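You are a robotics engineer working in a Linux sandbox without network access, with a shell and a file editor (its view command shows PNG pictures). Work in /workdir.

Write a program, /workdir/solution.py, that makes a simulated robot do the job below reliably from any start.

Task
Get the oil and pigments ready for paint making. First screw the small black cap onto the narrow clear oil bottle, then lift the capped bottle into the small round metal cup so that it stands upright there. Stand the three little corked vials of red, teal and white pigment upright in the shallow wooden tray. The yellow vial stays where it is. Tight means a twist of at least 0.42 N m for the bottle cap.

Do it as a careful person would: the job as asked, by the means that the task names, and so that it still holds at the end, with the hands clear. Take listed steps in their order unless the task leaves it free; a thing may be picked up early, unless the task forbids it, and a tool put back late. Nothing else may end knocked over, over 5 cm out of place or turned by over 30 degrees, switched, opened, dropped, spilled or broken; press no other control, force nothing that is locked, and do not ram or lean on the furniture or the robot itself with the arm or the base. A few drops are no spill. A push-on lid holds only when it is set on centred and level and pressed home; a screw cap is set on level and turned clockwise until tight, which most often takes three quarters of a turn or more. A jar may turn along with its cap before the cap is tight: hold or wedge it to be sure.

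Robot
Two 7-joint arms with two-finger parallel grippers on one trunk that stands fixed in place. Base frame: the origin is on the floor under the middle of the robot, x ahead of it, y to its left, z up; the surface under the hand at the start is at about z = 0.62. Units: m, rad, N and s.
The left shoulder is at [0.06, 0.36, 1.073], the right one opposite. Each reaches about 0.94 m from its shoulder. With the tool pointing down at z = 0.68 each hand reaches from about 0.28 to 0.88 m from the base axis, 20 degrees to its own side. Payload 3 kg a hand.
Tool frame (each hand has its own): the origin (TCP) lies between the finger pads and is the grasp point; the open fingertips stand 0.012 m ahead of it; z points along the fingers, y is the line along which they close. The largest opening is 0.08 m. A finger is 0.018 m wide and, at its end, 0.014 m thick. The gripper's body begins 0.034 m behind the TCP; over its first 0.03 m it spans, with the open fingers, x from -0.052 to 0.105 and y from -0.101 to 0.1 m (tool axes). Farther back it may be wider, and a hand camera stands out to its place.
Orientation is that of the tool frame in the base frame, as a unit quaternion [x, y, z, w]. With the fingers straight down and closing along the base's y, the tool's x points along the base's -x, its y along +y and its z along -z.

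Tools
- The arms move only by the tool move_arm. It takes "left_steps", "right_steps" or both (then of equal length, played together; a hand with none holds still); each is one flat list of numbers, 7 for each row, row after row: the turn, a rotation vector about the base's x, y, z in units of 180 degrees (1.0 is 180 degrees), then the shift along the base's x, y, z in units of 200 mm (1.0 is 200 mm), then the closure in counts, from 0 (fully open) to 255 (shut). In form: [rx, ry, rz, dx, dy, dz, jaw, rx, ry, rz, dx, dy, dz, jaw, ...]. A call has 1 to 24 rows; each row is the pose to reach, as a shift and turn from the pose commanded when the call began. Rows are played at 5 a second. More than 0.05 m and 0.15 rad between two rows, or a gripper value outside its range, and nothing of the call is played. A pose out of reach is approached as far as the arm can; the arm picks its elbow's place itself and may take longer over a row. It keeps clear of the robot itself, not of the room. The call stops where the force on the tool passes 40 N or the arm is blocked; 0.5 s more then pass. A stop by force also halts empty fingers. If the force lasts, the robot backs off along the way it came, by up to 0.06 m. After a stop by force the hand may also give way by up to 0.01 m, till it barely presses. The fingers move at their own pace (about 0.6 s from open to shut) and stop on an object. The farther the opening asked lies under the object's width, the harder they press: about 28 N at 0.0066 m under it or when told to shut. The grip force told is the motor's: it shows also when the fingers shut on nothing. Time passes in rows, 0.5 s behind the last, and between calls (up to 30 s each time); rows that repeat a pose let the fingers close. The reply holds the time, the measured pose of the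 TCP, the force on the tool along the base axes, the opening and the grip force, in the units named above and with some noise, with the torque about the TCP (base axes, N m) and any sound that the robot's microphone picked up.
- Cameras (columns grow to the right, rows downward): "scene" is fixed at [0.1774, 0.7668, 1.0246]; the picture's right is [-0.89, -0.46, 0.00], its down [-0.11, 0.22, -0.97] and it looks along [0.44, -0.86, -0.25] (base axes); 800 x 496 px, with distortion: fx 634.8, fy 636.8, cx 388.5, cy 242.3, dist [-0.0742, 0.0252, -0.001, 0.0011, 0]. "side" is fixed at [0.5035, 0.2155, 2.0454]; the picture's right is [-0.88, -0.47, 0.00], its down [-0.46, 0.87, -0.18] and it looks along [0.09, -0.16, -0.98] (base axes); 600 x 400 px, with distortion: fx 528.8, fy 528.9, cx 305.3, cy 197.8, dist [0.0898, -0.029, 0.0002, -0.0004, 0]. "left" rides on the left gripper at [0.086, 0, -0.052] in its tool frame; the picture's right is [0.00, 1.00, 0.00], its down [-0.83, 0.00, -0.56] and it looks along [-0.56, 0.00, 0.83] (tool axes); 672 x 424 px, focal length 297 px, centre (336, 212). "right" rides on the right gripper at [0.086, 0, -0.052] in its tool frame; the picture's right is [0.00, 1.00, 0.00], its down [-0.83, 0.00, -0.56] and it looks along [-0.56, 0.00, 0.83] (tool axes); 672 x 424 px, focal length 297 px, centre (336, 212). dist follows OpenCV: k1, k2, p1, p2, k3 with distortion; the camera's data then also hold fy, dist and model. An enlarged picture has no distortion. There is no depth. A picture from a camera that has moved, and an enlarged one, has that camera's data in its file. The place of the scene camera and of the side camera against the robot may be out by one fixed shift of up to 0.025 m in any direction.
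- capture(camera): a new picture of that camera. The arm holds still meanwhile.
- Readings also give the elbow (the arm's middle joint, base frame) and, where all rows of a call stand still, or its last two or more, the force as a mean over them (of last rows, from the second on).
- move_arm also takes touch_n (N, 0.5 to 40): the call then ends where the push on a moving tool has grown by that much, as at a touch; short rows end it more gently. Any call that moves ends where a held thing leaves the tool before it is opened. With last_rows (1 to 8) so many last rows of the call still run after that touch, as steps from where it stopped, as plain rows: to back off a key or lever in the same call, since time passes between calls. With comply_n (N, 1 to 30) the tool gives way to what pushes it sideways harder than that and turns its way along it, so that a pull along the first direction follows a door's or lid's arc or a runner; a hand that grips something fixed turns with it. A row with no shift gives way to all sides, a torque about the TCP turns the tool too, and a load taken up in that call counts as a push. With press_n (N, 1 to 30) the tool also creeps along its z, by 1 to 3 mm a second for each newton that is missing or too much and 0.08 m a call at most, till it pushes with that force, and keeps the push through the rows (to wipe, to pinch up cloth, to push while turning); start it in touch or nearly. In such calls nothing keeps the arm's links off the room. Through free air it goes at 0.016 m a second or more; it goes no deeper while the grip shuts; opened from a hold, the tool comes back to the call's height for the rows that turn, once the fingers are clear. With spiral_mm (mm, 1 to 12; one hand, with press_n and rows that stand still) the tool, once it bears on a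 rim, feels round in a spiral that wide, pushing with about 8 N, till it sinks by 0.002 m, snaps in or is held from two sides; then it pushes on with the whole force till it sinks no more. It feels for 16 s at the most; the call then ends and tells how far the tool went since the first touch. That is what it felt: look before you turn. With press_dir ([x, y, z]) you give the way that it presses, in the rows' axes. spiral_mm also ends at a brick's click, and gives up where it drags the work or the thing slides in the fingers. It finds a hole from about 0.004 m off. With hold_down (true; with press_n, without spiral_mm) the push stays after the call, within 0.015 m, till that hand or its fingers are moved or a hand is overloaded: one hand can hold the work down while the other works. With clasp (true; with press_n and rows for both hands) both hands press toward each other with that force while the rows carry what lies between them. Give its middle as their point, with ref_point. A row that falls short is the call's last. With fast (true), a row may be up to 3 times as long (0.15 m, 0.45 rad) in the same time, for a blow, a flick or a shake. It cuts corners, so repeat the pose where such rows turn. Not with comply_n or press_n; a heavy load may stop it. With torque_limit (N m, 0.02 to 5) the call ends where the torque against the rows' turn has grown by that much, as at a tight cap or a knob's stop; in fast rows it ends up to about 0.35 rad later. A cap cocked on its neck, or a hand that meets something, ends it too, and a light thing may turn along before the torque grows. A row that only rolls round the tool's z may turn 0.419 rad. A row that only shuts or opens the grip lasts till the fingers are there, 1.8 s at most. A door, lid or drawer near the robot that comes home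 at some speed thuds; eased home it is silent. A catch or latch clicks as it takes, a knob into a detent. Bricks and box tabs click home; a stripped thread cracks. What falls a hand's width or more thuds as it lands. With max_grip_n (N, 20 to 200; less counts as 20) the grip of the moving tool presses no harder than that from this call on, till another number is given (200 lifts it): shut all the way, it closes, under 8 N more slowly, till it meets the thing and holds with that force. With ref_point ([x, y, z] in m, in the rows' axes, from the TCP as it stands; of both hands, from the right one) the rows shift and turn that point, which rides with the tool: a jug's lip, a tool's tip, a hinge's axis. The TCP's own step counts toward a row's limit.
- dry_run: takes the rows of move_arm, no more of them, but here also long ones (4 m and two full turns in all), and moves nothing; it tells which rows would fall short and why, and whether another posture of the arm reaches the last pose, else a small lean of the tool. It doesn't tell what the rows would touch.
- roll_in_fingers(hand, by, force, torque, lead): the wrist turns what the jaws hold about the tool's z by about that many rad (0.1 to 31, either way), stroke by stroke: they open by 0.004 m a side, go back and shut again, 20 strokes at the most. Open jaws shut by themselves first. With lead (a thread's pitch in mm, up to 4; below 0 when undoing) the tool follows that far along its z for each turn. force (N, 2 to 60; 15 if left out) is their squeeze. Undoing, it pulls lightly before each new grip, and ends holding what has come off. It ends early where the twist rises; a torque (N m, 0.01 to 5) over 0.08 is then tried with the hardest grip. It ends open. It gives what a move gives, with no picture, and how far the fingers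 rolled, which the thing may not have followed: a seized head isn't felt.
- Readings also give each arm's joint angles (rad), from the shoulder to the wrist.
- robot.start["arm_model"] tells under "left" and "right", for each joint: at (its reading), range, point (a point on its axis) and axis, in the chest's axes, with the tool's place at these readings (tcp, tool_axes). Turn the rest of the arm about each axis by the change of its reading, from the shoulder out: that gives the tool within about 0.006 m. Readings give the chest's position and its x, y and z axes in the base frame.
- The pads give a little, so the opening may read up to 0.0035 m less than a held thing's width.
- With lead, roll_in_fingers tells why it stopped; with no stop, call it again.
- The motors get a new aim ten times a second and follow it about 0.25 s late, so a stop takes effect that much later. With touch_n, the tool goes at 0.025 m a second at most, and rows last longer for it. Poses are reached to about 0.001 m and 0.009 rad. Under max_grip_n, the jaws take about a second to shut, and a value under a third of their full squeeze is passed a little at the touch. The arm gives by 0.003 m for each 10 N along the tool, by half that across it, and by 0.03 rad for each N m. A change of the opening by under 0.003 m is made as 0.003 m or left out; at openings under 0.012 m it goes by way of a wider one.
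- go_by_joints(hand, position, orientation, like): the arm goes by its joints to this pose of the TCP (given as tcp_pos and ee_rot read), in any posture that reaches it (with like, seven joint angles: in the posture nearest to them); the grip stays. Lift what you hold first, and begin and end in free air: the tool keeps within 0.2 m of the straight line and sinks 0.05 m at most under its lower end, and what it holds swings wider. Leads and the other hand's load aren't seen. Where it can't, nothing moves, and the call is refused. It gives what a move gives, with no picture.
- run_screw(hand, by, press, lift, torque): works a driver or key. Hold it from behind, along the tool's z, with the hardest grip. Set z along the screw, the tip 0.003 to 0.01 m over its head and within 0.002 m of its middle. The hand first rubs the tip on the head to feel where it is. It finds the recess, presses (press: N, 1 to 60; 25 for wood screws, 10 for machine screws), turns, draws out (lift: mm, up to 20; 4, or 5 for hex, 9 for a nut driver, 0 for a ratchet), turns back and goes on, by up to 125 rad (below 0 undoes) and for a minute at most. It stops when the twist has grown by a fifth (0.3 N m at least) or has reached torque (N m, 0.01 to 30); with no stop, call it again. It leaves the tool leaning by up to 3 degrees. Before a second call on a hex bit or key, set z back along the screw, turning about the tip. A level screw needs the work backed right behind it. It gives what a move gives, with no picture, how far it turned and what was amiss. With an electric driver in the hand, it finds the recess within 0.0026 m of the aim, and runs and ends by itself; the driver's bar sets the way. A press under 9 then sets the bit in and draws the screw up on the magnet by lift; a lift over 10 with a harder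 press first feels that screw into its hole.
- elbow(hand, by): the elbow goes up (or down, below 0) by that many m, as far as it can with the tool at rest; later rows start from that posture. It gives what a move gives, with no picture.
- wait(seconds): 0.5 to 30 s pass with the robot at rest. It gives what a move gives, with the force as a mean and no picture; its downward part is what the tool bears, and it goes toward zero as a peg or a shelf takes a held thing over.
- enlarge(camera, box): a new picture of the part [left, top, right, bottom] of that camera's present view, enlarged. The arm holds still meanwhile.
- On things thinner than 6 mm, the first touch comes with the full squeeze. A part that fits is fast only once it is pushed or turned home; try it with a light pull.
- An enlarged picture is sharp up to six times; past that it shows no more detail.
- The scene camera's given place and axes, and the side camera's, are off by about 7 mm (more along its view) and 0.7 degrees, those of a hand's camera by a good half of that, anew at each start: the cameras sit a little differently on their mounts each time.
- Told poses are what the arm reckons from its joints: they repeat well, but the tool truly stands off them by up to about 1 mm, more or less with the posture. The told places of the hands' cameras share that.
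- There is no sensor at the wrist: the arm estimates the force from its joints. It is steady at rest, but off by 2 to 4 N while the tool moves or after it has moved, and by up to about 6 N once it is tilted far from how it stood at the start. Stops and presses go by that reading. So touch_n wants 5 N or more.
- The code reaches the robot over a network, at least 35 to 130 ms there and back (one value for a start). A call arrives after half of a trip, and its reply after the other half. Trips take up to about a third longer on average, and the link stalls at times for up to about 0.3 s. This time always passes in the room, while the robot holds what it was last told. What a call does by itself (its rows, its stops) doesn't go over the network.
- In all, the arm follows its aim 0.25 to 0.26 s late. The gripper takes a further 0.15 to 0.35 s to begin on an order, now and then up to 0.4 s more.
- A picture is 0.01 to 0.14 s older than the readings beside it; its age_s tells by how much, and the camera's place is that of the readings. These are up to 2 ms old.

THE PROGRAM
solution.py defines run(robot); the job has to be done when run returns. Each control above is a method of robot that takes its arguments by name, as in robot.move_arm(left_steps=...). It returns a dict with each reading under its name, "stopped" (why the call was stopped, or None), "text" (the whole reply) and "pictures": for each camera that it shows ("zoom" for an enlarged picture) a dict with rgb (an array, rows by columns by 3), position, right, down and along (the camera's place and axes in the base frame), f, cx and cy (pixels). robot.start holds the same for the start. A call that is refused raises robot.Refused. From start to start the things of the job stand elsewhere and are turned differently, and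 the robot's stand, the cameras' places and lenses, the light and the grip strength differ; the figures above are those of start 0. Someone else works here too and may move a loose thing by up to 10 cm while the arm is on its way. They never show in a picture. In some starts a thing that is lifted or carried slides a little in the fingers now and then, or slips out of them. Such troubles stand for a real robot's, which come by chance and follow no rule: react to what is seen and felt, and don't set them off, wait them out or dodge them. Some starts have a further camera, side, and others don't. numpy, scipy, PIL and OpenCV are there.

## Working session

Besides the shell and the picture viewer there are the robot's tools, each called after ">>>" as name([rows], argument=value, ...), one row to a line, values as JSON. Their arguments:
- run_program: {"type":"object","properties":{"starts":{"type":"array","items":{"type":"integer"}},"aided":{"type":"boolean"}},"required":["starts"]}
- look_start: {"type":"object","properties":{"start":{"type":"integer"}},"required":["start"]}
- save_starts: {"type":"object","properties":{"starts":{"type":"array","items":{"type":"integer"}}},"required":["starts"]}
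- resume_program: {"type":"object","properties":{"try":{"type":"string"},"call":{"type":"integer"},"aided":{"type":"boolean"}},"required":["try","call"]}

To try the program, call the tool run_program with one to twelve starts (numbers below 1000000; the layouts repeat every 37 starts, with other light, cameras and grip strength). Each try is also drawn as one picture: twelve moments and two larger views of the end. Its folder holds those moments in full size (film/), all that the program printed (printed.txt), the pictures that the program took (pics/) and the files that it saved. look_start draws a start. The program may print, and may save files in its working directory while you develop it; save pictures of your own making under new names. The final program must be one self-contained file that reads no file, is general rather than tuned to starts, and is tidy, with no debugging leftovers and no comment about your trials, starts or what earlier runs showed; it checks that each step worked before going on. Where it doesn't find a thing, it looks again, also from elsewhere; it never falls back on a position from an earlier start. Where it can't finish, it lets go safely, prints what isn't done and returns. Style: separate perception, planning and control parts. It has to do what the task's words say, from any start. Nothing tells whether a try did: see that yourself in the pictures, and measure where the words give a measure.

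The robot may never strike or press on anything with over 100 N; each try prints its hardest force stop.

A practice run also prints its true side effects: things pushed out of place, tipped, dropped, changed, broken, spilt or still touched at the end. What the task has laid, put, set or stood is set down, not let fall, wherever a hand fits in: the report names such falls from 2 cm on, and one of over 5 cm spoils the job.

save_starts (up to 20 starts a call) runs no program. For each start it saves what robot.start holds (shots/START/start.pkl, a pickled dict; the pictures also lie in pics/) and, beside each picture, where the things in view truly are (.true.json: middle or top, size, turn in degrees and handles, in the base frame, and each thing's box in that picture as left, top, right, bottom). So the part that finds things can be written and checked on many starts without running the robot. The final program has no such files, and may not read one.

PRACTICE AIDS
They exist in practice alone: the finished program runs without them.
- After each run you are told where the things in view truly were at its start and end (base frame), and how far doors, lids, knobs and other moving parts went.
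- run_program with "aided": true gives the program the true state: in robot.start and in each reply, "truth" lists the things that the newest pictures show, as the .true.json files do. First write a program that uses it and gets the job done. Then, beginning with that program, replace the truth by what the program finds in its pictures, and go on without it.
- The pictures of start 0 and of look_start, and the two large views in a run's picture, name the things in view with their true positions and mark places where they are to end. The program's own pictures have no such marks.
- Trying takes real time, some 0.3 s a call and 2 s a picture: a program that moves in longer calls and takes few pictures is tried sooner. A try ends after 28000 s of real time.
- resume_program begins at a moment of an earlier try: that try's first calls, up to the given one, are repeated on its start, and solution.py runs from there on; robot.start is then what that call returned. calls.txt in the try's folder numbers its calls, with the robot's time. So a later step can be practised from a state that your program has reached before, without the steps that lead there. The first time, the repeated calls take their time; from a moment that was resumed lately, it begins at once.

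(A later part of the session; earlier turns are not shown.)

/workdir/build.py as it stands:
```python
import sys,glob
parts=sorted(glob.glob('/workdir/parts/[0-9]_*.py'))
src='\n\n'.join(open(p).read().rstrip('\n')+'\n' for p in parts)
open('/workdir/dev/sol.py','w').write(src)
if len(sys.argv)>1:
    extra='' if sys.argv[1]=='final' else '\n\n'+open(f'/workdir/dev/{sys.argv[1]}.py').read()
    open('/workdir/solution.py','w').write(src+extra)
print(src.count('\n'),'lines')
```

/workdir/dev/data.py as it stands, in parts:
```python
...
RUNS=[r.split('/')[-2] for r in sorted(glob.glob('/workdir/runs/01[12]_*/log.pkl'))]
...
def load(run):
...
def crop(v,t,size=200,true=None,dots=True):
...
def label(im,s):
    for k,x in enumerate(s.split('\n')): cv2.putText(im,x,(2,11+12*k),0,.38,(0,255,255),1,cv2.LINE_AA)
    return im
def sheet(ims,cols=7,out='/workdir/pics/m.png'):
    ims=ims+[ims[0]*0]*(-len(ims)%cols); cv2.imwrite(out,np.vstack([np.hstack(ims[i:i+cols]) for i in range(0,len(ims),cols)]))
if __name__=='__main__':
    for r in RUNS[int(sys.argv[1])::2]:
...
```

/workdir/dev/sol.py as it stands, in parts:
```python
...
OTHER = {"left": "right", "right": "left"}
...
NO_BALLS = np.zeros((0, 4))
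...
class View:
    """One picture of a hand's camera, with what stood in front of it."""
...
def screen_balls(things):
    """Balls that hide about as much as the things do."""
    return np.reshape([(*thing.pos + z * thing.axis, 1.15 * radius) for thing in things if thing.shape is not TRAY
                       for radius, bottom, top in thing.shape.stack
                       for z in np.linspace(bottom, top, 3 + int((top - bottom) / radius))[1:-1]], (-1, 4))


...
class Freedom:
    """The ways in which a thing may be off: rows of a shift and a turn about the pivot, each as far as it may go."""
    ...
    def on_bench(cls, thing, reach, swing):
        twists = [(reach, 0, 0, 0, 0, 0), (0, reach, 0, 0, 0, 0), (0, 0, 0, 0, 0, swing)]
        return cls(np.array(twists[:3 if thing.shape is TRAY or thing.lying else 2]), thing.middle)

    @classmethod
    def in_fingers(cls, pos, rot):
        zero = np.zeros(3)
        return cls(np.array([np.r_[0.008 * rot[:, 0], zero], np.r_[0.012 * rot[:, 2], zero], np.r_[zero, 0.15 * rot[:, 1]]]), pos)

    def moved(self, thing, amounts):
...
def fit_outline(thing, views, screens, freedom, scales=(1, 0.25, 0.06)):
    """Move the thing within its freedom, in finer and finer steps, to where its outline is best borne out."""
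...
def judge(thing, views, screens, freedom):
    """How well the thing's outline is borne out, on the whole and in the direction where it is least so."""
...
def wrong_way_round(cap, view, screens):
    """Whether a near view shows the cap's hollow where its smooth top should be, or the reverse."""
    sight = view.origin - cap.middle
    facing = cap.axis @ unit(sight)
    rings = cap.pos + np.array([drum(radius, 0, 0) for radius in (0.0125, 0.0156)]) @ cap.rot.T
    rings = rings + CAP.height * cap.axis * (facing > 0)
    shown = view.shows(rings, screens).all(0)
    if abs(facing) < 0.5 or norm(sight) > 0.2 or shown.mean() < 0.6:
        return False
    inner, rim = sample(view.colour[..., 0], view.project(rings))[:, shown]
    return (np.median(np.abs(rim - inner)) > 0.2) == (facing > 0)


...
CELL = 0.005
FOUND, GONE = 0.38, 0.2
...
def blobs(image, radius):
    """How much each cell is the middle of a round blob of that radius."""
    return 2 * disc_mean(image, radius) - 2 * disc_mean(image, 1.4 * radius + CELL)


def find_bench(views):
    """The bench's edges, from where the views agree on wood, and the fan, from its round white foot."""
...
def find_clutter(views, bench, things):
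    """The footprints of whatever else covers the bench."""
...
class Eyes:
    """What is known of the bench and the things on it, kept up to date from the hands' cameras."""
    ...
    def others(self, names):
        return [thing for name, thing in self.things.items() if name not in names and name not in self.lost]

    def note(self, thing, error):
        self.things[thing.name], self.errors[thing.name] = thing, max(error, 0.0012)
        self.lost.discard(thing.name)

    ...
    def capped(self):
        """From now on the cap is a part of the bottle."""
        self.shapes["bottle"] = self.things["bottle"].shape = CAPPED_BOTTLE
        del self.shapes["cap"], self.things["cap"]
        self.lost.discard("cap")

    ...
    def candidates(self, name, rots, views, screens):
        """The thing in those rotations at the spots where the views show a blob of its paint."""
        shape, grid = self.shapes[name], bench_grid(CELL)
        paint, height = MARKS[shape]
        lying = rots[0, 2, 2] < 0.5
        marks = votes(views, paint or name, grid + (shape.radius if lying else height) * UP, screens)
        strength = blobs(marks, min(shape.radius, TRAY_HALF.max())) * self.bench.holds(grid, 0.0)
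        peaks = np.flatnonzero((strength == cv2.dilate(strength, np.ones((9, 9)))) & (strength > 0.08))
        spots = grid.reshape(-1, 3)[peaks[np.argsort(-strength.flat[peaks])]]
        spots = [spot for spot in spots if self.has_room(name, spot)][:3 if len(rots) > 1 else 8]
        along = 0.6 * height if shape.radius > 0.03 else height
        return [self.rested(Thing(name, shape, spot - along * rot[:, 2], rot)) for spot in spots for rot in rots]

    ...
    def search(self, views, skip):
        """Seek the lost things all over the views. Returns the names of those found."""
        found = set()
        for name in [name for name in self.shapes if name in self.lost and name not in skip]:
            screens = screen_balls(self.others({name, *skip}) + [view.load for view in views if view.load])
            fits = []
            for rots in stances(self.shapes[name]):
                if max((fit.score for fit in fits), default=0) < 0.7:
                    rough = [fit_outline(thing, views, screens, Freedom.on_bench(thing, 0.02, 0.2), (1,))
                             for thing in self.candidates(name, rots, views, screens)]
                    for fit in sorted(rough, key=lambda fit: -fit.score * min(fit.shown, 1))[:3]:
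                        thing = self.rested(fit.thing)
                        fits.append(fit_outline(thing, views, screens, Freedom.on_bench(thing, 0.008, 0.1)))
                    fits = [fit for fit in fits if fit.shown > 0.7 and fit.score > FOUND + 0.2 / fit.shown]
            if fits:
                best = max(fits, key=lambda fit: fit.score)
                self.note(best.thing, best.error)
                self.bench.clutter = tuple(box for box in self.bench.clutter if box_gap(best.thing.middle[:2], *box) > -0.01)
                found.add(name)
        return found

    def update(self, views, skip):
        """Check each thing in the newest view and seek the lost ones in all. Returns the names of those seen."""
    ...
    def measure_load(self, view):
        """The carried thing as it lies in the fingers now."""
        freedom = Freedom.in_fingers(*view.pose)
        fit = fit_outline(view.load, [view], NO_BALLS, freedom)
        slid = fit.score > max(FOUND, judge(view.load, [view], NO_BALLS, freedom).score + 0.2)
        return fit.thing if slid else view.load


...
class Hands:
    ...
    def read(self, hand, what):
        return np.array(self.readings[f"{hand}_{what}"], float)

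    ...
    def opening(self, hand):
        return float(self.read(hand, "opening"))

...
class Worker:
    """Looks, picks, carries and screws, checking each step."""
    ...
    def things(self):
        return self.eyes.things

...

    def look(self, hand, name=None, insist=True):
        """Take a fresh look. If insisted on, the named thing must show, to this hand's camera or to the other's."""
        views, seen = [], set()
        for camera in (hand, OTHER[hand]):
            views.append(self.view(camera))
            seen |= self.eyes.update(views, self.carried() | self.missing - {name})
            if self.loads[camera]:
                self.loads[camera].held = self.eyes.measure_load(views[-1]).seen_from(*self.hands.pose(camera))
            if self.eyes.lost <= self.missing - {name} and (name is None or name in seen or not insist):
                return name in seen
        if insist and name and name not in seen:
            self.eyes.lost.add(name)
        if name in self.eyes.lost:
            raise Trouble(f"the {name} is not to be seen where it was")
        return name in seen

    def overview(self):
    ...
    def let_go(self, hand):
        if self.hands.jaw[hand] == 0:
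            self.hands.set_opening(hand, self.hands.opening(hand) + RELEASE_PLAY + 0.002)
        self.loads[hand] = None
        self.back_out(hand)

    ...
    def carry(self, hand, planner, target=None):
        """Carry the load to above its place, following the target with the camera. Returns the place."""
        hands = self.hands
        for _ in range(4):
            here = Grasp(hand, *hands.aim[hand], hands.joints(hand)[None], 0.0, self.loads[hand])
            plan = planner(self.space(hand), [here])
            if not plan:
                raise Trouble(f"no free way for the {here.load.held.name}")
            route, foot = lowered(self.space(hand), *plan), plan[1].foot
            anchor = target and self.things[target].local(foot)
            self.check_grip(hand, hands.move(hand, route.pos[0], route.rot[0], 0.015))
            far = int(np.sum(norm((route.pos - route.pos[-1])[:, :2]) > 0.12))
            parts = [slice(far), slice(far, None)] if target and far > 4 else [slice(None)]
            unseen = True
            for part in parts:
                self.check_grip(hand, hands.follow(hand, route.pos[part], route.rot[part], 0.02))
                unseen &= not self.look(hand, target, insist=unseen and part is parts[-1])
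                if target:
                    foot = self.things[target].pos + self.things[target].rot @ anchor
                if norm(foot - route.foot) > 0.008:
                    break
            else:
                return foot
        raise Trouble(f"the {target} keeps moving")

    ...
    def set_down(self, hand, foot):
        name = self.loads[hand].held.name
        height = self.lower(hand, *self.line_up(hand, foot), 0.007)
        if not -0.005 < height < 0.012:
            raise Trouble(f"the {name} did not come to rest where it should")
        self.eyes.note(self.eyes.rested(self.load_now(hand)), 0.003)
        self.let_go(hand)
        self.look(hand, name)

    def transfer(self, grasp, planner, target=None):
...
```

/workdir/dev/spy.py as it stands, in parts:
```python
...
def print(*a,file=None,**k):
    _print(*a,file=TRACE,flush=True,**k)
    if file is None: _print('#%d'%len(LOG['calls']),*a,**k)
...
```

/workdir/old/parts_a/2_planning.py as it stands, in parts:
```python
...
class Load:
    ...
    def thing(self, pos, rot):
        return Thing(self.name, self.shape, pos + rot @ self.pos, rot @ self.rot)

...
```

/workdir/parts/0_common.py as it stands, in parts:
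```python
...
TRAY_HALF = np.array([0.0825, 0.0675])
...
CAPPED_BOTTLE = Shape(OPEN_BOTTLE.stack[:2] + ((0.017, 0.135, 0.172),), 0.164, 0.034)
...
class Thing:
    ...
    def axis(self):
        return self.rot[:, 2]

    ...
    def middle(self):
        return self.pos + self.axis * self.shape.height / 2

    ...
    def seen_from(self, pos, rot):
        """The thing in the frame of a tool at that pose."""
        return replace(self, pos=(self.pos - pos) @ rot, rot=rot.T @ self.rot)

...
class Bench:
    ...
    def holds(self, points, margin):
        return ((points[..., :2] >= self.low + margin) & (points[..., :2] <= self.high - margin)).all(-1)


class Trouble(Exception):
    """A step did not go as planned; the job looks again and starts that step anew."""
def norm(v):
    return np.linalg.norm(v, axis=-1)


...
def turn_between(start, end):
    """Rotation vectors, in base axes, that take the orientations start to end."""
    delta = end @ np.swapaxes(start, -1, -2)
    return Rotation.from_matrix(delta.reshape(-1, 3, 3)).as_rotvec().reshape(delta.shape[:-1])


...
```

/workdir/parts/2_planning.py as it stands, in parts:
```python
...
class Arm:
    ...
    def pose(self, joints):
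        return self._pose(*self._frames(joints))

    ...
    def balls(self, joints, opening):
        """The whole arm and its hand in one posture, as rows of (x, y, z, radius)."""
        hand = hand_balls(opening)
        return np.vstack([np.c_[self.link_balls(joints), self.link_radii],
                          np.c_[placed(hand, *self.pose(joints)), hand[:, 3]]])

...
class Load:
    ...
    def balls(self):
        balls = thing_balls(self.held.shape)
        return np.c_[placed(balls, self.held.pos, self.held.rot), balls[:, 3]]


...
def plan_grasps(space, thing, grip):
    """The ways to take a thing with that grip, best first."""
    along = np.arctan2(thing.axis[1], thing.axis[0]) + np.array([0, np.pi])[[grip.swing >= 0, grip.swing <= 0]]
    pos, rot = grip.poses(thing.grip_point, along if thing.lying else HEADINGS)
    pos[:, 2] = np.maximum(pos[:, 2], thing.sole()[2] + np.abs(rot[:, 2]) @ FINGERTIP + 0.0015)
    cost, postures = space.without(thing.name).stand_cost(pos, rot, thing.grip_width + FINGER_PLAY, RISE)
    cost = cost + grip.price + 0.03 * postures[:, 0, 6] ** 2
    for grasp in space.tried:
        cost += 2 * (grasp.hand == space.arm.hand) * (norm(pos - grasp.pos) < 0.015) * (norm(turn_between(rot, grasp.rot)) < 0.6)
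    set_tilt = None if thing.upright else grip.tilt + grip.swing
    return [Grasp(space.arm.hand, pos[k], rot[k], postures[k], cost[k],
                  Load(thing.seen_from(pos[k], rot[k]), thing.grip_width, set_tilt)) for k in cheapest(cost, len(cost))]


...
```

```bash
            if not self.worker.attempt(step):
                self.worker.free_hands()


def run(robot):
    job = Job(Worker(robot))
    if job.worker.attempt(job.worker.survey):
        job.do()
    for text in job.open_steps():
        print("Not done:", text)
'''
s=s.replace("# Control: skills and the job","# Control: skills")
open('parts/3_control.py','w').write(s)
edit('parts/0_common.py',[("from itertools import","from functools import partial\nfrom itertools import")])
edit('parts/2_planning.py',[("gets one of the things to the goal, or else nearer to it: (thing, grasp, route).","gets one of the things to the goal, or else nearer to it: (grasp, route), or None."),
("                return (thing, *plan)\n","                return plan\n")])
edit('parts/1_perception.py',[("self.bench, self.woods, self.mounts = None, {}, dict.fromkeys(HANDS, np.zeros(6))","self.bench = None\n        self.woods, self.mounts = dict.fromkeys(HANDS, np.zeros(3, np.float32)), dict.fromkeys(HANDS, np.zeros(6))")])
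EOF
python3 build.py; export OMP_NUM_THREADS=1 OPENBLAS_NUM_THREADS=1; cd dev; python3 p7.py 012_start1 2>/dev/null | head -8; cat t2.py lay.py
```

```text
1898 lines
[ 0.86 -0.13  0.62] 162.0
0.6075104676128424 8.783333333333333
[array([ 0.89, -0.14,  0.62]), array([ 0.83, -0.12,  0.62]), array([ 0.49, -0.06,  0.62])]
[ 0.88 -0.14  0.62] -2.0 0.24 8.5
[ 0.88 -0.14  0.62] 15.0 0.24 8.5
[ 0.88 -0.14  0.62] 30.0 0.22 8.6
[ 0.88 -0.14  0.62] 45.0 0.21 8.7
[ 0.88 -0.13  0.62] 60.0 0.19 8.7
from lay import *
S=[int(a) for a in sys.argv[1:]] or range(37)
for s in S:
    st,T,B=layout(s); arms={h:Arm(st,h) for h in HANDS}; q=homes(arms); t=time.time(); o=f"{s} n{len(T)} {T['bottle'].pos[:2]} "
    sp=lambda: spaces(arms,T,B,q)
    def tr(g):
        way=plan_transit(sp()[HANDS.index(g.hand)],g.postures[-1]); return 'NOWAY' if way is None else f'w{len(way)}'
    def f(p): return 'NONE' if not p else '%s%d %.1f %s'%(p[0].hand[0],tilt_of(p[0].rot),p[1].cost,tr(p[0]))
    c=plan_capping(sp(),T['bottle'],T['cap'])
    if not c or c.cost>5:
        if c: o+='(%.1f) '%c.cost
        p=plan_work_spot(sp(),T['bottle'],T['cap']); o+='move '+f(p)
        if p: o+=f' to {p[1].foot[:2]} '; T['bottle'].pos=p[1].foot; c=plan_capping(sp(),T['bottle'],T['cap'])
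    if c: o+='hold %s az%d %.1f/%.1f %s'%(c.hold.hand[0],np.degrees(np.arctan2(c.hold.rot[1,2],c.hold.rot[0,2])),c.hold.cost,c.cost,tr(c.hold))
    del T['cap']; T['bottle'].shape=CAPPED_BOTTLE
    def deliver(names,goalf):
        o=''
        while names:
            g=goalf(names); p=plan_delivery(sp(),[T[v] for v in names],g)
            if not p: return o+' NONE'
            direct=norm(g.feet-p[2].foot).min()<1e-6; o+=' '+'stage:'*int(not direct)+f(p[1:]); p[0].pos=p[2].foot
            if direct: names.remove(p[0].name)
            if len(o)>150: break
        return o
    o+=' | cup'+deliver(['bottle'],lambda n:cup_goal(sp(),T['cup'])); T['bottle'].pos=T['cup'].pos+UP*CUP_FLOOR
    o+=' | vials'+deliver([v for v in VIALS if v in T],lambda n:tray_goal(sp(),T['tray'],[T[v] for v in n]))
    print(o,'%.0fs'%(time.time()-t),flush=True)
import sys; sys.path[:0]=['/workdir','/workdir/dev']
import os,pickle,time,numpy as np
from sol import *
from tools_lay2 import things as _things
np.set_printoptions(precision=3,suppress=True,linewidth=200)
def true_bench(sh):
    return Bench(np.array([0.358,-0.528])+sh,np.array([1.075,0.468])+sh,np.array([0.895,0.272])+sh,((np.array([0.927,-0.485])+sh,np.array([1.075,-0.215])+sh),))
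def layout(s):
    st=pickle.load(open(f'/workdir/shots/{s}/start.pkl','rb')); T={}; vs=list(VIALS)
    full=[k for k in (s+37,s+74) if os.path.exists(f'/workdir/shots/{k}')]+[s]
    th={}
    for k in full: th.update(_things(k))
    for t in th.values():
        n={'bottle cap':'cap','linseed oil bottle':'bottle','medium cup':'cup','pigment vial':'v','vial tray':'tray'}.get(t['name'])
        if n=='v': n='yellow' if t['yaw']==0 and 'yellow' not in T else vs.pop(0)
        if n: T[n]=Thing(n,SHAPES[n],np.array([*t['centre'][:2],BENCH_Z]),yawed(np.radians(t['yaw'])))
    if 'cap' not in T: T['cap']=Thing('cap',CAP,T['yellow'].pos+[-0.18,0.36,0])
    return st,T,true_bench(T['cap'].pos[:2]-[0.61,0.06])
def homes(arms): return {h:arms[h].rest for h in HANDS}
def spaces(arms,T,B,q): return [Space(arms[h],q[h],B,list(T.values()),arms[OTHER[h]].balls(q[OTHER[h]],0.08)) for h in HANDS]
def tilt_of(R): return round(np.degrees(np.arcsin(-R[2,0])))
```

```bash
cd /workdir && cat > dev/ed.py <<'EOF'
def edit(p,pairs):
    s=open(p).read()
    for a,b in pairs:
        assert s.count(a)==1,(p,s.count(a),a)
        s=s.replace(a,b)
    open(p,'w').write(s)
P0,P1,P2,P3=['/workdir/parts/'+n for n in('0_common.py','1_perception.py','2_planning.py','3_control.py')]
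EOF
python3 - <<'EOF'
import sys; sys.path.insert(0,'dev')
from ed import *
edit(P1,[("""        strength = blobs(marks, min(shape.radius, TRAY_HALF.max())) * self.bench.holds(grid, 0.0)
""","""        radius = min(shape.radius, TRAY_HALF.max())
        strength = cv2.GaussianBlur(blobs(marks, radius), (0, 0), 0.3 * radius / CELL) * self.bench.holds(grid, 0.0)
"""),
("Freedom.on_bench(thing, 0.02, 0.2), (1,))","Freedom.on_bench(thing, 0.018 + thing.shape.radius / 10, 0.2), (1,))")])
EOF
python3 build.py; cat > dev/p10.py <<'EOF'
# replay of update/measure_load on logged runs
from data import *
import sol
from multiprocessing import Pool
def job(r):
    V,cal,wood=load(r); E=Eyes(); E.woods,E.mounts=wood,cal; S=V[:10]
    E.bench=find_bench(S); E.search(S,()); E.bench.clutter=find_clutter(S,E.bench,E.others(())); out=[r+' lost:%s'%E.lost]; prev=set(); errs=[]; t0=time.time()
    for v in V[10:]:
        if v.believed['bottle'].shape is CAPPED_BOTTLE and 'cap' in E.shapes: E.capped()
        for n in prev-v.carried:
            if n in E.shapes: E.note(replace(v.believed[n],pos=v.believed[n].pos+[.001,-.001,0]),.003)
        prev=v.carried; lost=set(E.lost); seen=E.update([v],v.carried)
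        if E.lost-lost: out.append('v%d LOST %s'%(v.index,E.lost-lost))
        near=[n for n in E.things if n not in v.carried and norm((v.true[n].pos-v.pose[0])[:2])<0.09]
        for n in E.things:
            if n in v.carried or n in E.lost or n not in v.true: continue
            e=norm(E.things[n].middle-replace(v.true[n],shape=E.things[n].shape).middle)
            if n in seen and (e>0.004 or not E.things[n].upright): out.append('v%d %s off%.1f%s'%(v.index,n,e*1e3,'' if E.things[n].upright else ' NOTUP'))
            if n in near and n in seen: errs.append(e*1e3)
            elif n in near: out.append('v%d ?%s'%(v.index,n))
        if v.load:
            m=E.measure_load(v); tr=v.true[v.load.name]; d=(m.pos-v.load.pos)@v.pose[1]*1e3; dt=(tr.pos-v.load.pos)@v.pose[1]*1e3
            if norm(d)>0 or norm(dt)>2.5: out.append('v%d load %s meas%s true%s'%(v.index,m.name,d.round(),dt.round()))
    return '; '.join(out)+' | near err med %.1f max %.1f, %.1fs/view'%(np.median(errs),max(errs),(time.time()-t0)/len(V[10:]))
if __name__=='__main__':
    for x in Pool(2).imap(job,sys.argv[1:] or RUNS): print(x)
EOF
export OMP_NUM_THREADS=1 OPENBLAS_NUM_THREADS=1; cd dev; python3 p10.py
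```

```text
1899 lines
011_start17 lost:set(); v32 white off4.2; v35 load red meas[2. 0. 3.] true[0. 0. 0.]; v36 load red meas[ 1. -0.  2.] true[0. 0. 0.]; v37 red off4.3; v40 red off4.0; v40 white off10.2; v41 ?red; v41 ?white; v42 red off4.7; v42 teal off4.2; v42 white off8.5; v44 red off4.6 | near err med 1.7 max 8.5, 0.1s/view
011_start22 lost:set(); v11 ?bottle; v12 ?bottle; v20 ?cup; v21 ?cup; v21 bottle off4.3; v29 ?teal; v31 load red meas[-0. -0. -1.] true[0. 0. 0.]; v32 teal off4.5; v33 teal off4.4; v35 teal off4.2; v41 ?red; v44 bottle off4.4 | near err med 0.8 max 4.3, 0.1s/view
011_start3 lost:set(); v13 LOST {'bottle'}; v21 cap off1.1 NOTUP; v26 ?bottle; v28 ?cup; v32 ?bottle; v34 ?cup; v35 ?cup; v40 red off4.0; v43 red off4.8; v44 ?red; v44 load teal meas[-0.  0.  2.] true[0. 0. 0.]; v45 red off5.1 | near err med 1.1 max 5.1, 0.1s/view
011_start6 lost:set(); v16 cup off4.0; v23 ?cup; v24 ?cup; v29 white off4.1; v33 ?white; v35 teal off4.1; v37 white off4.5; v38 ?teal; v38 ?white | near err med 0.6 max 4.1, 0.1s/view
012_start0 lost:set(); v18 ?cup; v28 load teal meas[-3.  0. -2.] true[0. 0. 0.]; v29 load teal meas[-4. -0. -1.] true[0. 0. 0.]; v33 load red meas[-3. -0. -1.] true[0. 0. 0.]; v34 load red meas[0. 0. 2.] true[0. 0. 0.] | near err med 1.1 max 1.9, 0.1s/view
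012_start1 lost:set(); v18 ?red; v25 LOST {'tray'}; v25 ?bottle; v31 LOST {'bottle'} | near err med 1.0 max 1.8, 0.1s/view
012_start10 lost:set(); v23 ?yellow; v24 white off4.1; v24 load teal meas[-0.  0.  1.] true[0. 0. 0.]; v25 white off4.5; v34 ?red; v34 ?teal | near err med 1.1 max 2.4, 0.1s/view
012_start11 lost:set(); v11 ?bottle; v12 ?bottle; v20 ?cup; v21 ?cup; v35 ?red | near err med 0.6 max 1.5, 0.1s/view
012_start12 lost:set(); v18 ?cup; v18 ?cap; v19 load cap meas[-0.  0. -1.] true[0. 0. 0.]; v28 white off45.3; v38 ?white; v43 ?teal; v43 ?white | near err med 0.7 max 3.1, 0.1s/view
012_start13 lost:set(); v19 load cap meas[-0. -0. -1.] true[0. 0. 0.]; v20 load cap meas[ 0. -0. -1.] true[0. 0. 0.]; v33 ?white | near err med 0.6 max 1.8, 0.1s/view
012_start2 lost:set(); v11 ?bottle; v19 cap off176.7; v20 cap off176.6; v21 cap off176.6 | near err med 0.9 max 176.6, 0.1s/view
012_start4 lost:set(); v11 ?bottle; v12 ?bottle; v16 load cap meas[-0. -0. -1.] true[0. 0. 0.]; v30 ?red; v32 ?white | near err med 1.0 max 1.8, 0.1s/view
012_start5 lost:set(); v24 ?cup; v25 ?cup; v34 ?teal; v40 tray off4.2 | near err med 0.7 max 4.2, 0.1s/view
012_start7 lost:set(); v18 cap off0.9 NOTUP; v26 ?yellow; v27 ?yellow; v28 load white meas[-1.  0. -1.] true[0. 0. 0.]; v34 ?white; v39 ?red; v39 ?white | near err med 0.8 max 3.1, 0.1s/view
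012_start8 lost:set(); v39 ?teal | near err med 0.6 max 2.4, 0.1s/view
012_start9 lost:set(); v20 load cap meas[ 1. -0.  0.] true[0. 0. 0.]; v23 load bottle meas[ 1.  0. -0.] true[0. 0. 0.]; v24 ?cup; v24 load bottle meas[ 1.  0. -1.] true[0. 0. 0.]; v25 ?cup; v34 ?red; v38 load white meas[2. 0. 1.] true[0. 0. 0.] | near err med 0.8 max 1.9, 0.1s/view
```

```bash
cd /workdir && grep -h SLID runs/01[12]_*/printed.txt | cut -c1-100; cat > dev/p11.py <<'EOF'
# show cases run:view:name with fit from truth
from data import *
ims=[]; cache={}
for a in sys.argv[1:]:
    r,k,n=a.split(':'); r='01%s_start%s'%tuple(r.split('/'))
    if r not in cache: cache[r]=load(r)[0]
    v=cache[r][int(k)]; T=v.true; t=T[n]
    if v.load and v.load.name==n: fr=Freedom.in_fingers(*v.pose); sc=NO_BALLS; t=v.load
    else: fr=Freedom.on_bench(t,.012,.1); sc=screen_balls([x for m,x in T.items() if m!=n])
    f=fit_outline(t,[v],sc,fr); j=judge(t,[v],sc,fr)
    im=crop(v,f.thing,250,true=t)
    ims.append(label(im,'%s\nsc%.2f/%.2f sh%.2f e%.1f\nd%s t%.0f'%(a,f.score,j.score,f.shown,f.error*1e3,((f.thing.pos-t.pos)*1e3).round(),np.degrees(norm(turn_between(t.rot,f.thing.rot))))))
sheet(ims,6)
EOF
export OMP_NUM_THREADS=1 OPENBLAS_NUM_THREADS=1; cd dev; python3 p11.py 1/17:40:white 1/17:42:white 1/17:41:white 1/17:35:red 2/0:28:teal 2/0:33:red 1/22:11:bottle 1/22:12:bottle 2/4:11:bottle 2/4:12:bottle 1/3:13:bottle 1/3:21:cap 2/7:18:cap 1/3:26:bottle 1/22:20:cup 1/22:21:cup 2/5:24:cup 2/12:43:teal
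```

```text
  SLID bottle [-15.5   0.8   9. ] tilt 13 view 12
#139   SLID white [-0.5  2.2  1. ] tilt 0 view 39
#89   SLID bottle [-1.1 -0.9  1.2] tilt 1 view 18
#141   SLID white [-1.4 -1.   0.7] tilt 0 view 38
#49   SLID cap [-0.6 -0.1  3.4] tilt 1 view 19
```

View /workdir/pics/m.png

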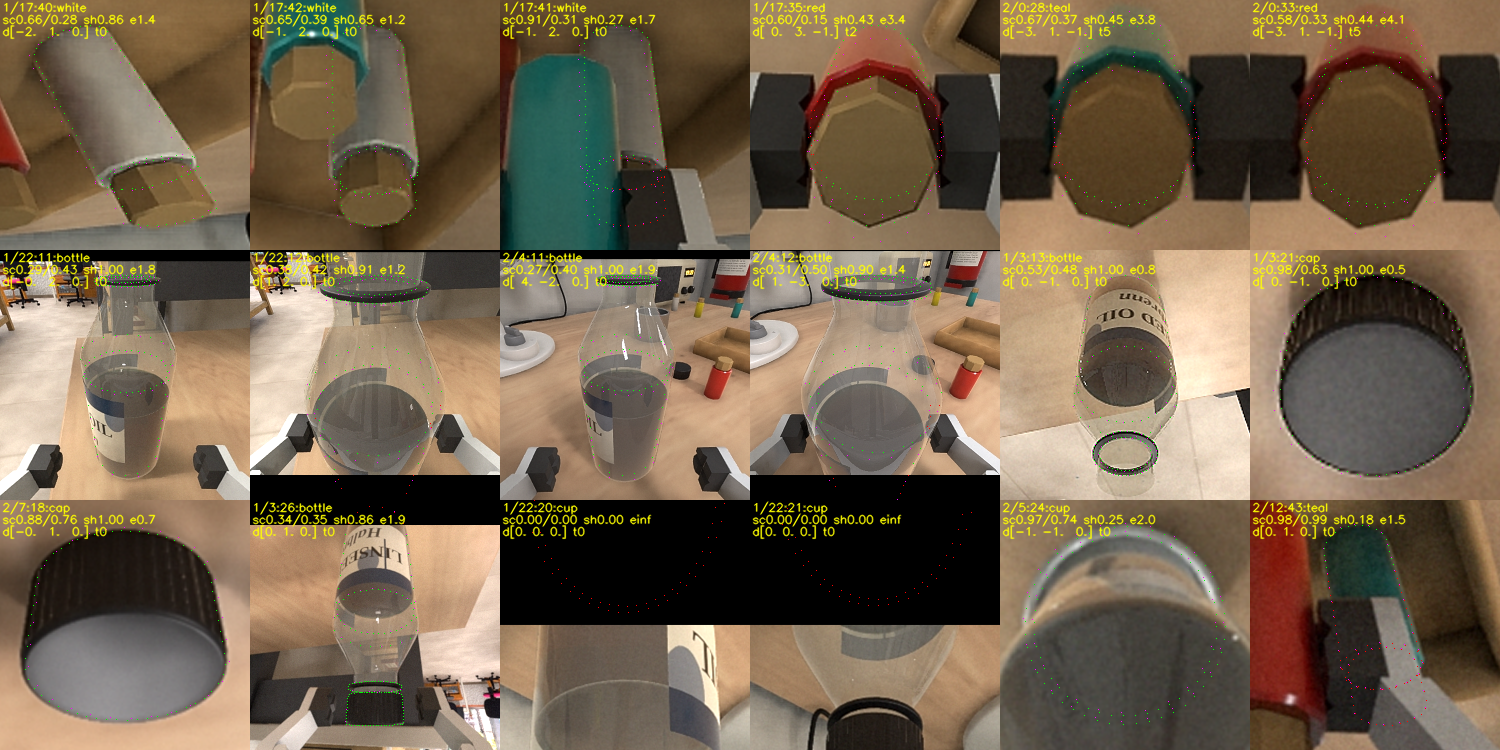

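```bash
cd /workdir && python3 - <<'EOF'
import sys; sys.path.insert(0,'dev')
from ed import *
edit(P1,[('''    def in_fingers(cls, pos, rot):
        zero = np.zeros(3)
        return cls(np.array([np.r_[0.008 * rot[:, 0], zero], np.r_[0.012 * rot[:, 2], zero], np.r_[zero, 0.15 * rot[:, 1]]]), pos)
''','''    def in_fingers(cls, thing, pos, rot):
        zero = np.zeros(3)
        twists = [np.r_[0.008 * rot[:, 0], zero], np.r_[0.012 * rot[:, 2], zero], np.r_[zero, 0.15 * rot[:, 1]]]
        return cls(np.array(twists[:3 if thing.name == "bottle" else 2]), pos)
'''),
("Freedom.in_fingers(*view.pose)","Freedom.in_fingers(view.load, *view.pose)"),
("""        slid = fit.score > max(FOUND, judge(view.load, [view], NO_BALLS, freedom).score + 0.2)
""","""        slid = fit.error < 0.003 and fit.score > max(FOUND, judge(view.load, [view], NO_BALLS, freedom).score + 0.2)
"""),
("(0.0125, 0.0156)","(0.012, 0.015)"),("np.abs(rim - inner)) > 0.2)","np.abs(rim - inner)) > 0.25)")])
edit(P2,[("set_tilt = None if thing.upright else grip.tilt + grip.swing","set_tilt = grip.tilt + grip.swing if grip.swing or not thing.upright else None")])
edit(P3,[('''    def look(self, hand, name=None, insist=True):
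        """Take a fresh look. If insisted on, the named thing must show, to this hand's camera or to the other's."""
        views, seen = [], set()
        for camera in (hand, OTHER[hand]):
            views.append(self.view(camera))
            seen |= self.eyes.update(views, self.carried() | self.missing - {name})
            if self.loads[camera]:
                self.loads[camera].held = self.eyes.measure_load(views[-1]).seen_from(*self.hands.pose(camera))
            if self.eyes.lost <= self.missing - {name} and (name is None or name in seen or not insist):
                return name in seen
        if insist and name and name not in seen:
            self.eyes.lost.add(name)
        if name in self.eyes.lost:
            raise Trouble(f"the {name} is not to be seen where it was")
        return name in seen
''','''    def look(self, hand, name, insist=False):
        """Look afresh with that hand's camera, and with the other's if the named thing doesn't show or one is lost."""
        views, seen = [], {None}
        for camera in (hand, OTHER[hand]):
            views.append(self.view(camera))
            seen |= self.eyes.update(views, self.carried() | self.missing)
            if self.loads[camera]:
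                self.loads[camera].held = self.eyes.measure_load(views[-1]).seen_from(*self.hands.pose(camera))
            if name in seen and self.eyes.lost <= self.missing:
                return
        if insist and name not in seen:
            self.eyes.lost.add(name)
        if name in self.eyes.lost:
            raise Trouble(f"the {name} is not to be seen where it was")
'''),
('''            unseen = True
            for part in parts:''','''            for part in parts:'''),
("                unseen &= not self.look(hand, target, insist=unseen and part is parts[-1])\n","                self.look(hand, target)\n"),
("        self.let_go(hand)\n        self.look(hand, name)\n","        self.let_go(hand)\n        self.look(hand, name, insist=True)\n"),
])
EOF
sed -i 's/Freedom.in_fingers(\*v.pose)/Freedom.in_fingers(v.load,*v.pose)/' dev/p11.py
cat > dev/spy.py <<'EOF'
# ---- dev: records views and calls
import pickle, time, os
LOG=dict(views=[],calls=[])
TRACE=open('trace.txt','w'); _print=print; SPY=[]
START=int(os.getcwd().split('start')[-1]) if 'start' in os.getcwd() else -1
def print(*a,file=None,**k):
    _print('#%d t%.0f'%(len(LOG['calls']),SPY[0].t if SPY else 0),*a,file=TRACE,flush=True,**k)
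    if file is None: _print('#%d'%len(LOG['calls']),*a,**k)
class Spy:
    def __init__(s,r): s.r=r; s.start=r.start; s.Refused=r.Refused; s.truth=r.start.get('truth'); s.t=0; s.n=0; LOG['start']={k:v for k,v in r.start.items() if k!='pictures'}; SPY.append(s)
    def __getattr__(s,name):
        def f(**kw):
            w=time.time(); out=getattr(s.r,name)(**kw); s.n+=1; LOG.setdefault('real',[]).append(time.time()-w)
            if out.get('truth') is not None and out.get('pictures'): s.truth=out['truth']
            s.t=out.get('t',s.t)
            LOG['calls'].append((name,kw,{k:v for k,v in out.items() if k!='pictures'})); return out
        return f
_vinit=View.__init__
def vinit(self,hand,picture,*a): _vinit(self,hand,picture,*a); self.picture=picture
View.__init__=vinit
def _state(things): return {n:(t.pos.copy(),t.rot.copy(),t.shape is CAPPED_BOTTLE) for n,t in things.items()}
_view=Worker.view
def view(self,hand,picture=None):
    v=_view(self,hand,picture); v.truth=self.robot.truth; v.index=len(LOG['views']); pic=dict(v.picture); pic['rgb']=cv2.imencode('.png',pic['rgb'])[1]
    L=v.load
    LOG['views'].append(dict(hand=hand,pic=pic,pose=self.hands.pose(hand),opening=self.hands.opening(hand),other=self.hands.balls(OTHER[hand]),load=L and (L.name,L.pos,L.rot),truth=v.truth,t=self.robot.t,call=self.robot.n,
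        carried=self.carried(),known=_state(self.things),lost=set(self.eyes.lost)))
    return v
Worker.view=view
_update=Eyes.update
def update(self,views,skip):
    old=dict(self.things); lost=set(self.lost); seen=_update(self,views,skip); k=views[-1].index; LOG['views'][k].update(after=_state(self.things),seen=set(seen))
    for n in self.lost-lost: print('  v%d lost'%k,n,file=TRACE)
    for n in seen:
        t=self.things[n]
        if n in lost or norm(t.middle-old[n].middle)>0.004 or t.axis@old[n].axis<0.95: print('  v%d'%k,n,'found' if n in lost else 'moved %.1f'%(1e3*norm(t.middle-old[n].middle)),t.middle.round(3),t.axis.round(2),file=TRACE)
    return seen
Eyes.update=update
_ml=Eyes.measure_load
def ml(self,v):
    t=_ml(self,v); d=(t.pos-v.load.pos)@v.pose[1]*1e3
    if norm(d)>1.5: print('  v%d slid'%v.index,t.name,d.round(1),'tilt %.0f'%np.degrees(norm(turn_between(t.rot,v.load.rot))),file=TRACE)
    return t
Eyes.measure_load=ml
def _trace(name):
    f=getattr(Worker,name)
    def g(self,*a,**k):
        d=[x if isinstance(x,str) else '%s %s tilt%d %s c%.1f'%(x.load and x.load.held.name,x.hand,round(np.degrees(np.arcsin(-x.rot[2,0]))),x.pos.round(3),x.cost) if isinstance(x,Grasp) else x.round(3) if isinstance(x,np.ndarray) else '' for x in a]
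        print(name,*d,file=TRACE); r=f(self,*a,**k)
        if name=='lower': print('   height %.1f'%(r*1e3),file=TRACE)
        return r
    setattr(Worker,name,g)
for _n in('pick','set_down','hold_bottle','overview','stand_up','put_aside','screw_cap'): _trace(_n)
_lower=Worker.lower
def lower(self,*a): r=_lower(self,*a); print('   height %.1f'%(r*1e3),file=TRACE); return r
Worker.lower=lower
_run=run
def run(robot):
    t=time.time(); s=Spy(robot)
    try: _run(s)
    finally:
        pickle.dump(LOG,open('log.pkl','wb')); print('END views',len(LOG['views']),'sim %.0f real %.0f'%(s.t,time.time()-t))
EOF
python3 build.py spy
```

```text
1898 lines
```

>>> run_program(starts=[14,15,16], aided=true)

```text
start 14: the program ran to its end; ended at 203 s after 109 calls; force stops 0; side effects: none; picture: runs/020_start14/film.png
truly, at the start (base frame, m): linseed oil bottle middle [0.479, 0.29, 0.704], turned 175.0 degrees; medium cup middle [0.658, 0.088, 0.65], turned 3.0 degrees; pigment vial middle [0.644, -0.135, 0.648], turned 80.0 degrees; vial tray middle [0.818, 0.025, 0.635], turned -18.0 degrees; pigment vial middle [0.519, -0.319, 0.648], turned -125.0 degrees; pigment vial middle [0.754, -0.196, 0.648], turned 73.0 degrees; desk fan vanes middle [0.805, 0.307, 0.885], turned to 0.0 degrees (shut 0.0, open 180.0); bottle cap middle [0.56, 0.11, 0.628], turned 0.0 degrees; pigment vial middle [0.74, -0.25, 0.648], turned 0.0 degrees; desk fan speed dial middle [0.779, 0.298, 0.667], turned to 0.0 degrees (shut 0.0, open 120.0); desk fan middle [0.845, 0.322, 0.819], turned -70.0 degrees; radio volume knob middle [0.871, -0.352, 0.676], turned to 0.0 degrees (shut 0.0, open 270.0); radio middle [0.922, -0.3, 0.716], turned -90.0 degrees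; radio tuning knob middle [0.871, -0.399, 0.676], turned to 0.0 degrees (shut 0.0, open 270.0); top plan chest drawer middle [0.599, 0.02, 0.532], slid to 0.0 (shut 0.0, open 0.613)
truly, at the end (base frame, m): linseed oil bottle middle [0.532, 0.285, 0.704], turned 175.0 degrees; medium cup middle [0.658, 0.088, 0.65], turned 3.0 degrees; pigment vial middle [0.644, -0.135, 0.648], turned 80.0 degrees; vial tray middle [0.818, 0.025, 0.635], turned -18.0 degrees; pigment vial middle [0.519, -0.319, 0.648], turned -125.0 degrees; pigment vial middle [0.754, -0.196, 0.648], turned 73.0 degrees; bottle cap middle [0.532, 0.285, 0.784], turned 99.0 degrees; desk fan vanes middle [0.805, 0.307, 0.885], turned to 0.0 degrees (shut 0.0, open 180.0); desk fan speed dial middle [0.779, 0.298, 0.667], turned to 0.0 degrees (shut 0.0, open 120.0); desk fan middle [0.845, 0.322, 0.819], turned -70.0 degrees; top plan chest drawer middle [0.599, 0.02, 0.532], slid to 0.0 (shut 0.0, open 0.613)
truly, parts that move: desk fan vanes turns from 0 (shut) to 180 (open) degrees: 0 at the start, 0 to 0 on the way, 0 at the end; desk fan speed dial turns from 0 (shut) to 120 (open) degrees: 0 at the start, 0 to 0 on the way, 0 at the end; radio volume knob turns from 0 (shut) to 270 (open) degrees: 0 at the start, 0 to 0 on the way, 0 at the end; radio tuning knob turns from 0 (shut) to 270 (open) degrees: 0 at the start, 0 to 0 on the way, 0 at the end; top plan chest drawer slides from 0 (shut) to 613 (open) mm: 0 at the start, 0 to 0 on the way, 0 at the end; second plan chest drawer slides from 0 (shut) to 613 (open) mm: 0 at the start, 0 to 0 on the way, 0 at the end; third plan chest drawer slides from 0 (shut) to 613 (open) mm: 0 at the start, 0 to 0 on the way, 0 at the end
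#50 Trouble: a move was stopped: stopped in row 6 (right hand): the held thing left the tool; the commanded pose is now the measured one
#51 Trouble: the cap slipped out of the fingers
#106 Trouble: no free way for the right arm
#109 Trouble: no free way for the right arm
#109 Trouble: no free way for the right arm
#109 Trouble: no free way for the right arm
#109 Trouble: no free way for the right arm
#109 Trouble: no free way for the right arm
#109 Trouble: no free way for the right arm
#109 Trouble: no free way for the right arm
#109 Trouble: no free way for the right arm
#109 Trouble: no free way for the right arm
#109 Trouble: no free way for the left arm
#109 Trouble: no free way for the left arm
#109 Trouble: no free way for the left arm
#109 Trouble: no free way for the left arm
#109 Trouble: no free way for the left arm
#109 Trouble: no free way for the left arm
#109 Trouble: no free way for the left arm
#109 Trouble: no free way for the left arm
#109 Trouble: no free way for the left arm
#109 Trouble: no free way for the left arm
#109 Trouble: no free way for the left arm
#109 Trouble: no free way for the left arm
#109 Trouble: no free way for the left arm
#109 Trouble: no free way for the left arm
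#109 Trouble: no free way for the left arm
#109 Trouble: no free way for the left arm
#109 Trouble: no free way for the left arm
#109 Trouble: no free way for the left arm
#109 Not done: the bottle does not stand in the cup
#109 Not done: vials that do not stand in the tray: red, teal, white
#109 Not done: the hands are not back and the work is not checked
#109 END views 31 sim 203 real 794

start 15: the program ran to its end; ended at 282 s after 163 calls; force stops 0; side effects: none; picture: runs/020_start15/film.png
truly, at the start (base frame, m): linseed oil bottle middle [0.589, 0.185, 0.704], turned -173.0 degrees; medium cup middle [0.829, -0.072, 0.65], turned -120.0 degrees; pigment vial middle [0.42, -0.086, 0.648], turned 65.0 degrees; vial tray middle [0.665, -0.119, 0.635], turned 97.0 degrees; pigment vial middle [0.731, -0.303, 0.648], turned 58.0 degrees; pigment vial middle [0.631, -0.373, 0.648], turned 79.0 degrees; desk fan vanes middle [0.805, 0.307, 0.885], turned to 0.0 degrees (shut 0.0, open 180.0); bottle cap middle [0.56, 0.11, 0.628], turned 0.0 degrees; desk fan speed dial middle [0.779, 0.298, 0.667], turned to 0.0 degrees (shut 0.0, open 120.0); desk fan middle [0.845, 0.322, 0.819], turned -70.0 degrees; pigment vial middle [0.74, -0.25, 0.648], turned 0.0 degrees
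truly, at the end (base frame, m): linseed oil bottle middle [0.829, -0.071, 0.712], turned 142.0 degrees; medium cup middle [0.829, -0.072, 0.65], turned -120.0 degrees; pigment vial middle [0.653, -0.135, 0.653], turned 51.0 degrees; vial tray middle [0.665, -0.119, 0.635], turned 97.0 degrees; pigment vial middle [0.695, -0.13, 0.653], turned 134.0 degrees; pigment vial middle [0.663, -0.091, 0.653], turned 107.0 degrees; desk fan vanes middle [0.805, 0.307, 0.885], turned to 0.0 degrees (shut 0.0, open 180.0); track light switch middle [0.376, -0.784, 1.1], turned to -7.0 degrees (shut -7.0, open 7.0)
truly, parts that move: desk fan vanes turns from 0 (shut) to 180 (open) degrees: 0 at the start, 0 to 0 on the way, 0 at the end; desk fan speed dial turns from 0 (shut) to 120 (open) degrees: 0 at the start, 0 to 0 on the way, 0 at the end; track light switch turns from -7 (shut) to 7 (open) degrees: -7 at the start, -7 to -7 on the way, -7 at the end; top plan chest drawer slides from 0 (shut) to 613 (open) mm: 0 at the start, 0 to 0 on the way, 0 at the end; second plan chest drawer slides from 0 (shut) to 613 (open) mm: 0 at the start, 0 to 0 on the way, 0 at the end; third plan chest drawer slides from 0 (shut) to 613 (open) mm: 0 at the start, 0 to 0 on the way, 0 at the end; fourth plan chest drawer slides from 0 (shut) to 613 (open) mm: 0 at the start, 0 to 0 on the way, 0 at the end; radio volume knob turns from 0 (shut) to 270 (open) degrees: 0 at the start, 0 to 0 on the way, 0 at the end
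#26 Trouble: the bottle did not come to rest where it should
#31 Trouble: the bottle did not come to rest where it should
#36 Trouble: the bottle did not come to rest where it should
#163 END views 47 sim 281 real 988

start 16: the program ran to its end; ended at 320 s after 194 calls; force stops 0; side effects: none; picture: runs/020_start16/film.png
truly, at the start (base frame, m): linseed oil bottle middle [0.582, 0.271, 0.704], turned 18.0 degrees; medium cup middle [0.871, 0.064, 0.65], turned -94.0 degrees; pigment vial middle [0.668, 0.143, 0.648], turned -47.0 degrees; vial tray middle [0.76, -0.121, 0.635], turned -121.0 degrees; pigment vial middle [0.499, -0.167, 0.648], turned -92.0 degrees; pigment vial middle [0.543, -0.062, 0.648], turned -61.0 degrees; desk fan vanes middle [0.855, 0.307, 0.885], turned to 0.0 degrees (shut 0.0, open 180.0); bottle cap middle [0.61, 0.11, 0.628], turned 0.0 degrees; blue paint swatch middle [0.493, 0.66, 0.852], turned -90.0 degrees
truly, at the end (base frame, m): linseed oil bottle middle [0.87, 0.063, 0.712], turned -44.0 degrees; medium cup middle [0.871, 0.064, 0.65], turned -94.0 degrees; pigment vial middle [0.775, -0.124, 0.653], turned -102.0 degrees; vial tray middle [0.757, -0.129, 0.635], turned -122.0 degrees; pigment vial middle [0.742, -0.153, 0.653], turned -92.0 degrees; pigment vial middle [0.74, -0.102, 0.653], turned -92.0 degrees; blue paint swatch middle [0.493, 0.66, 0.852], turned -90.0 degrees; light box dimmer dial middle [0.566, 0.72, 0.895], turned to 0.0 degrees (shut 0.0, open 120.0)
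truly, parts that move: desk fan vanes turns from 0 (shut) to 180 (open) degrees: 0 at the start, 0 to 0 on the way, 0 at the end; desk fan speed dial turns from 0 (shut) to 120 (open) degrees: 0 at the start, 0 to 0 on the way, 0 at the end; top plan chest drawer slides from 0 (shut) to 613 (open) mm: 0 at the start, 0 to 0 on the way, 0 at the end; light box dimmer dial turns from 0 (shut) to 120 (open) degrees: 0 at the start, 0 to 0 on the way, 0 at the end; second plan chest drawer slides from 0 (shut) to 613 (open) mm: 0 at the start, 0 to 0 on the way, 0 at the end; third plan chest drawer slides from 0 (shut) to 613 (open) mm: 0 at the start, 0 to 0 on the way, 0 at the end; fourth plan chest drawer slides from 0 (shut) to 613 (open) mm: 0 at the start, 0 to 0 on the way, 0 at the end; radio volume knob turns from 0 (shut) to 270 (open) degrees: 0 at the start, 0 to 0 on the way, 0 at the end
#132 Trouble: the red did not come to rest where it should
#138 Trouble: the red did not come to rest where it should
#143 Trouble: the red did not come to rest where it should
#194 END views 54 sim 320 real 1069
```

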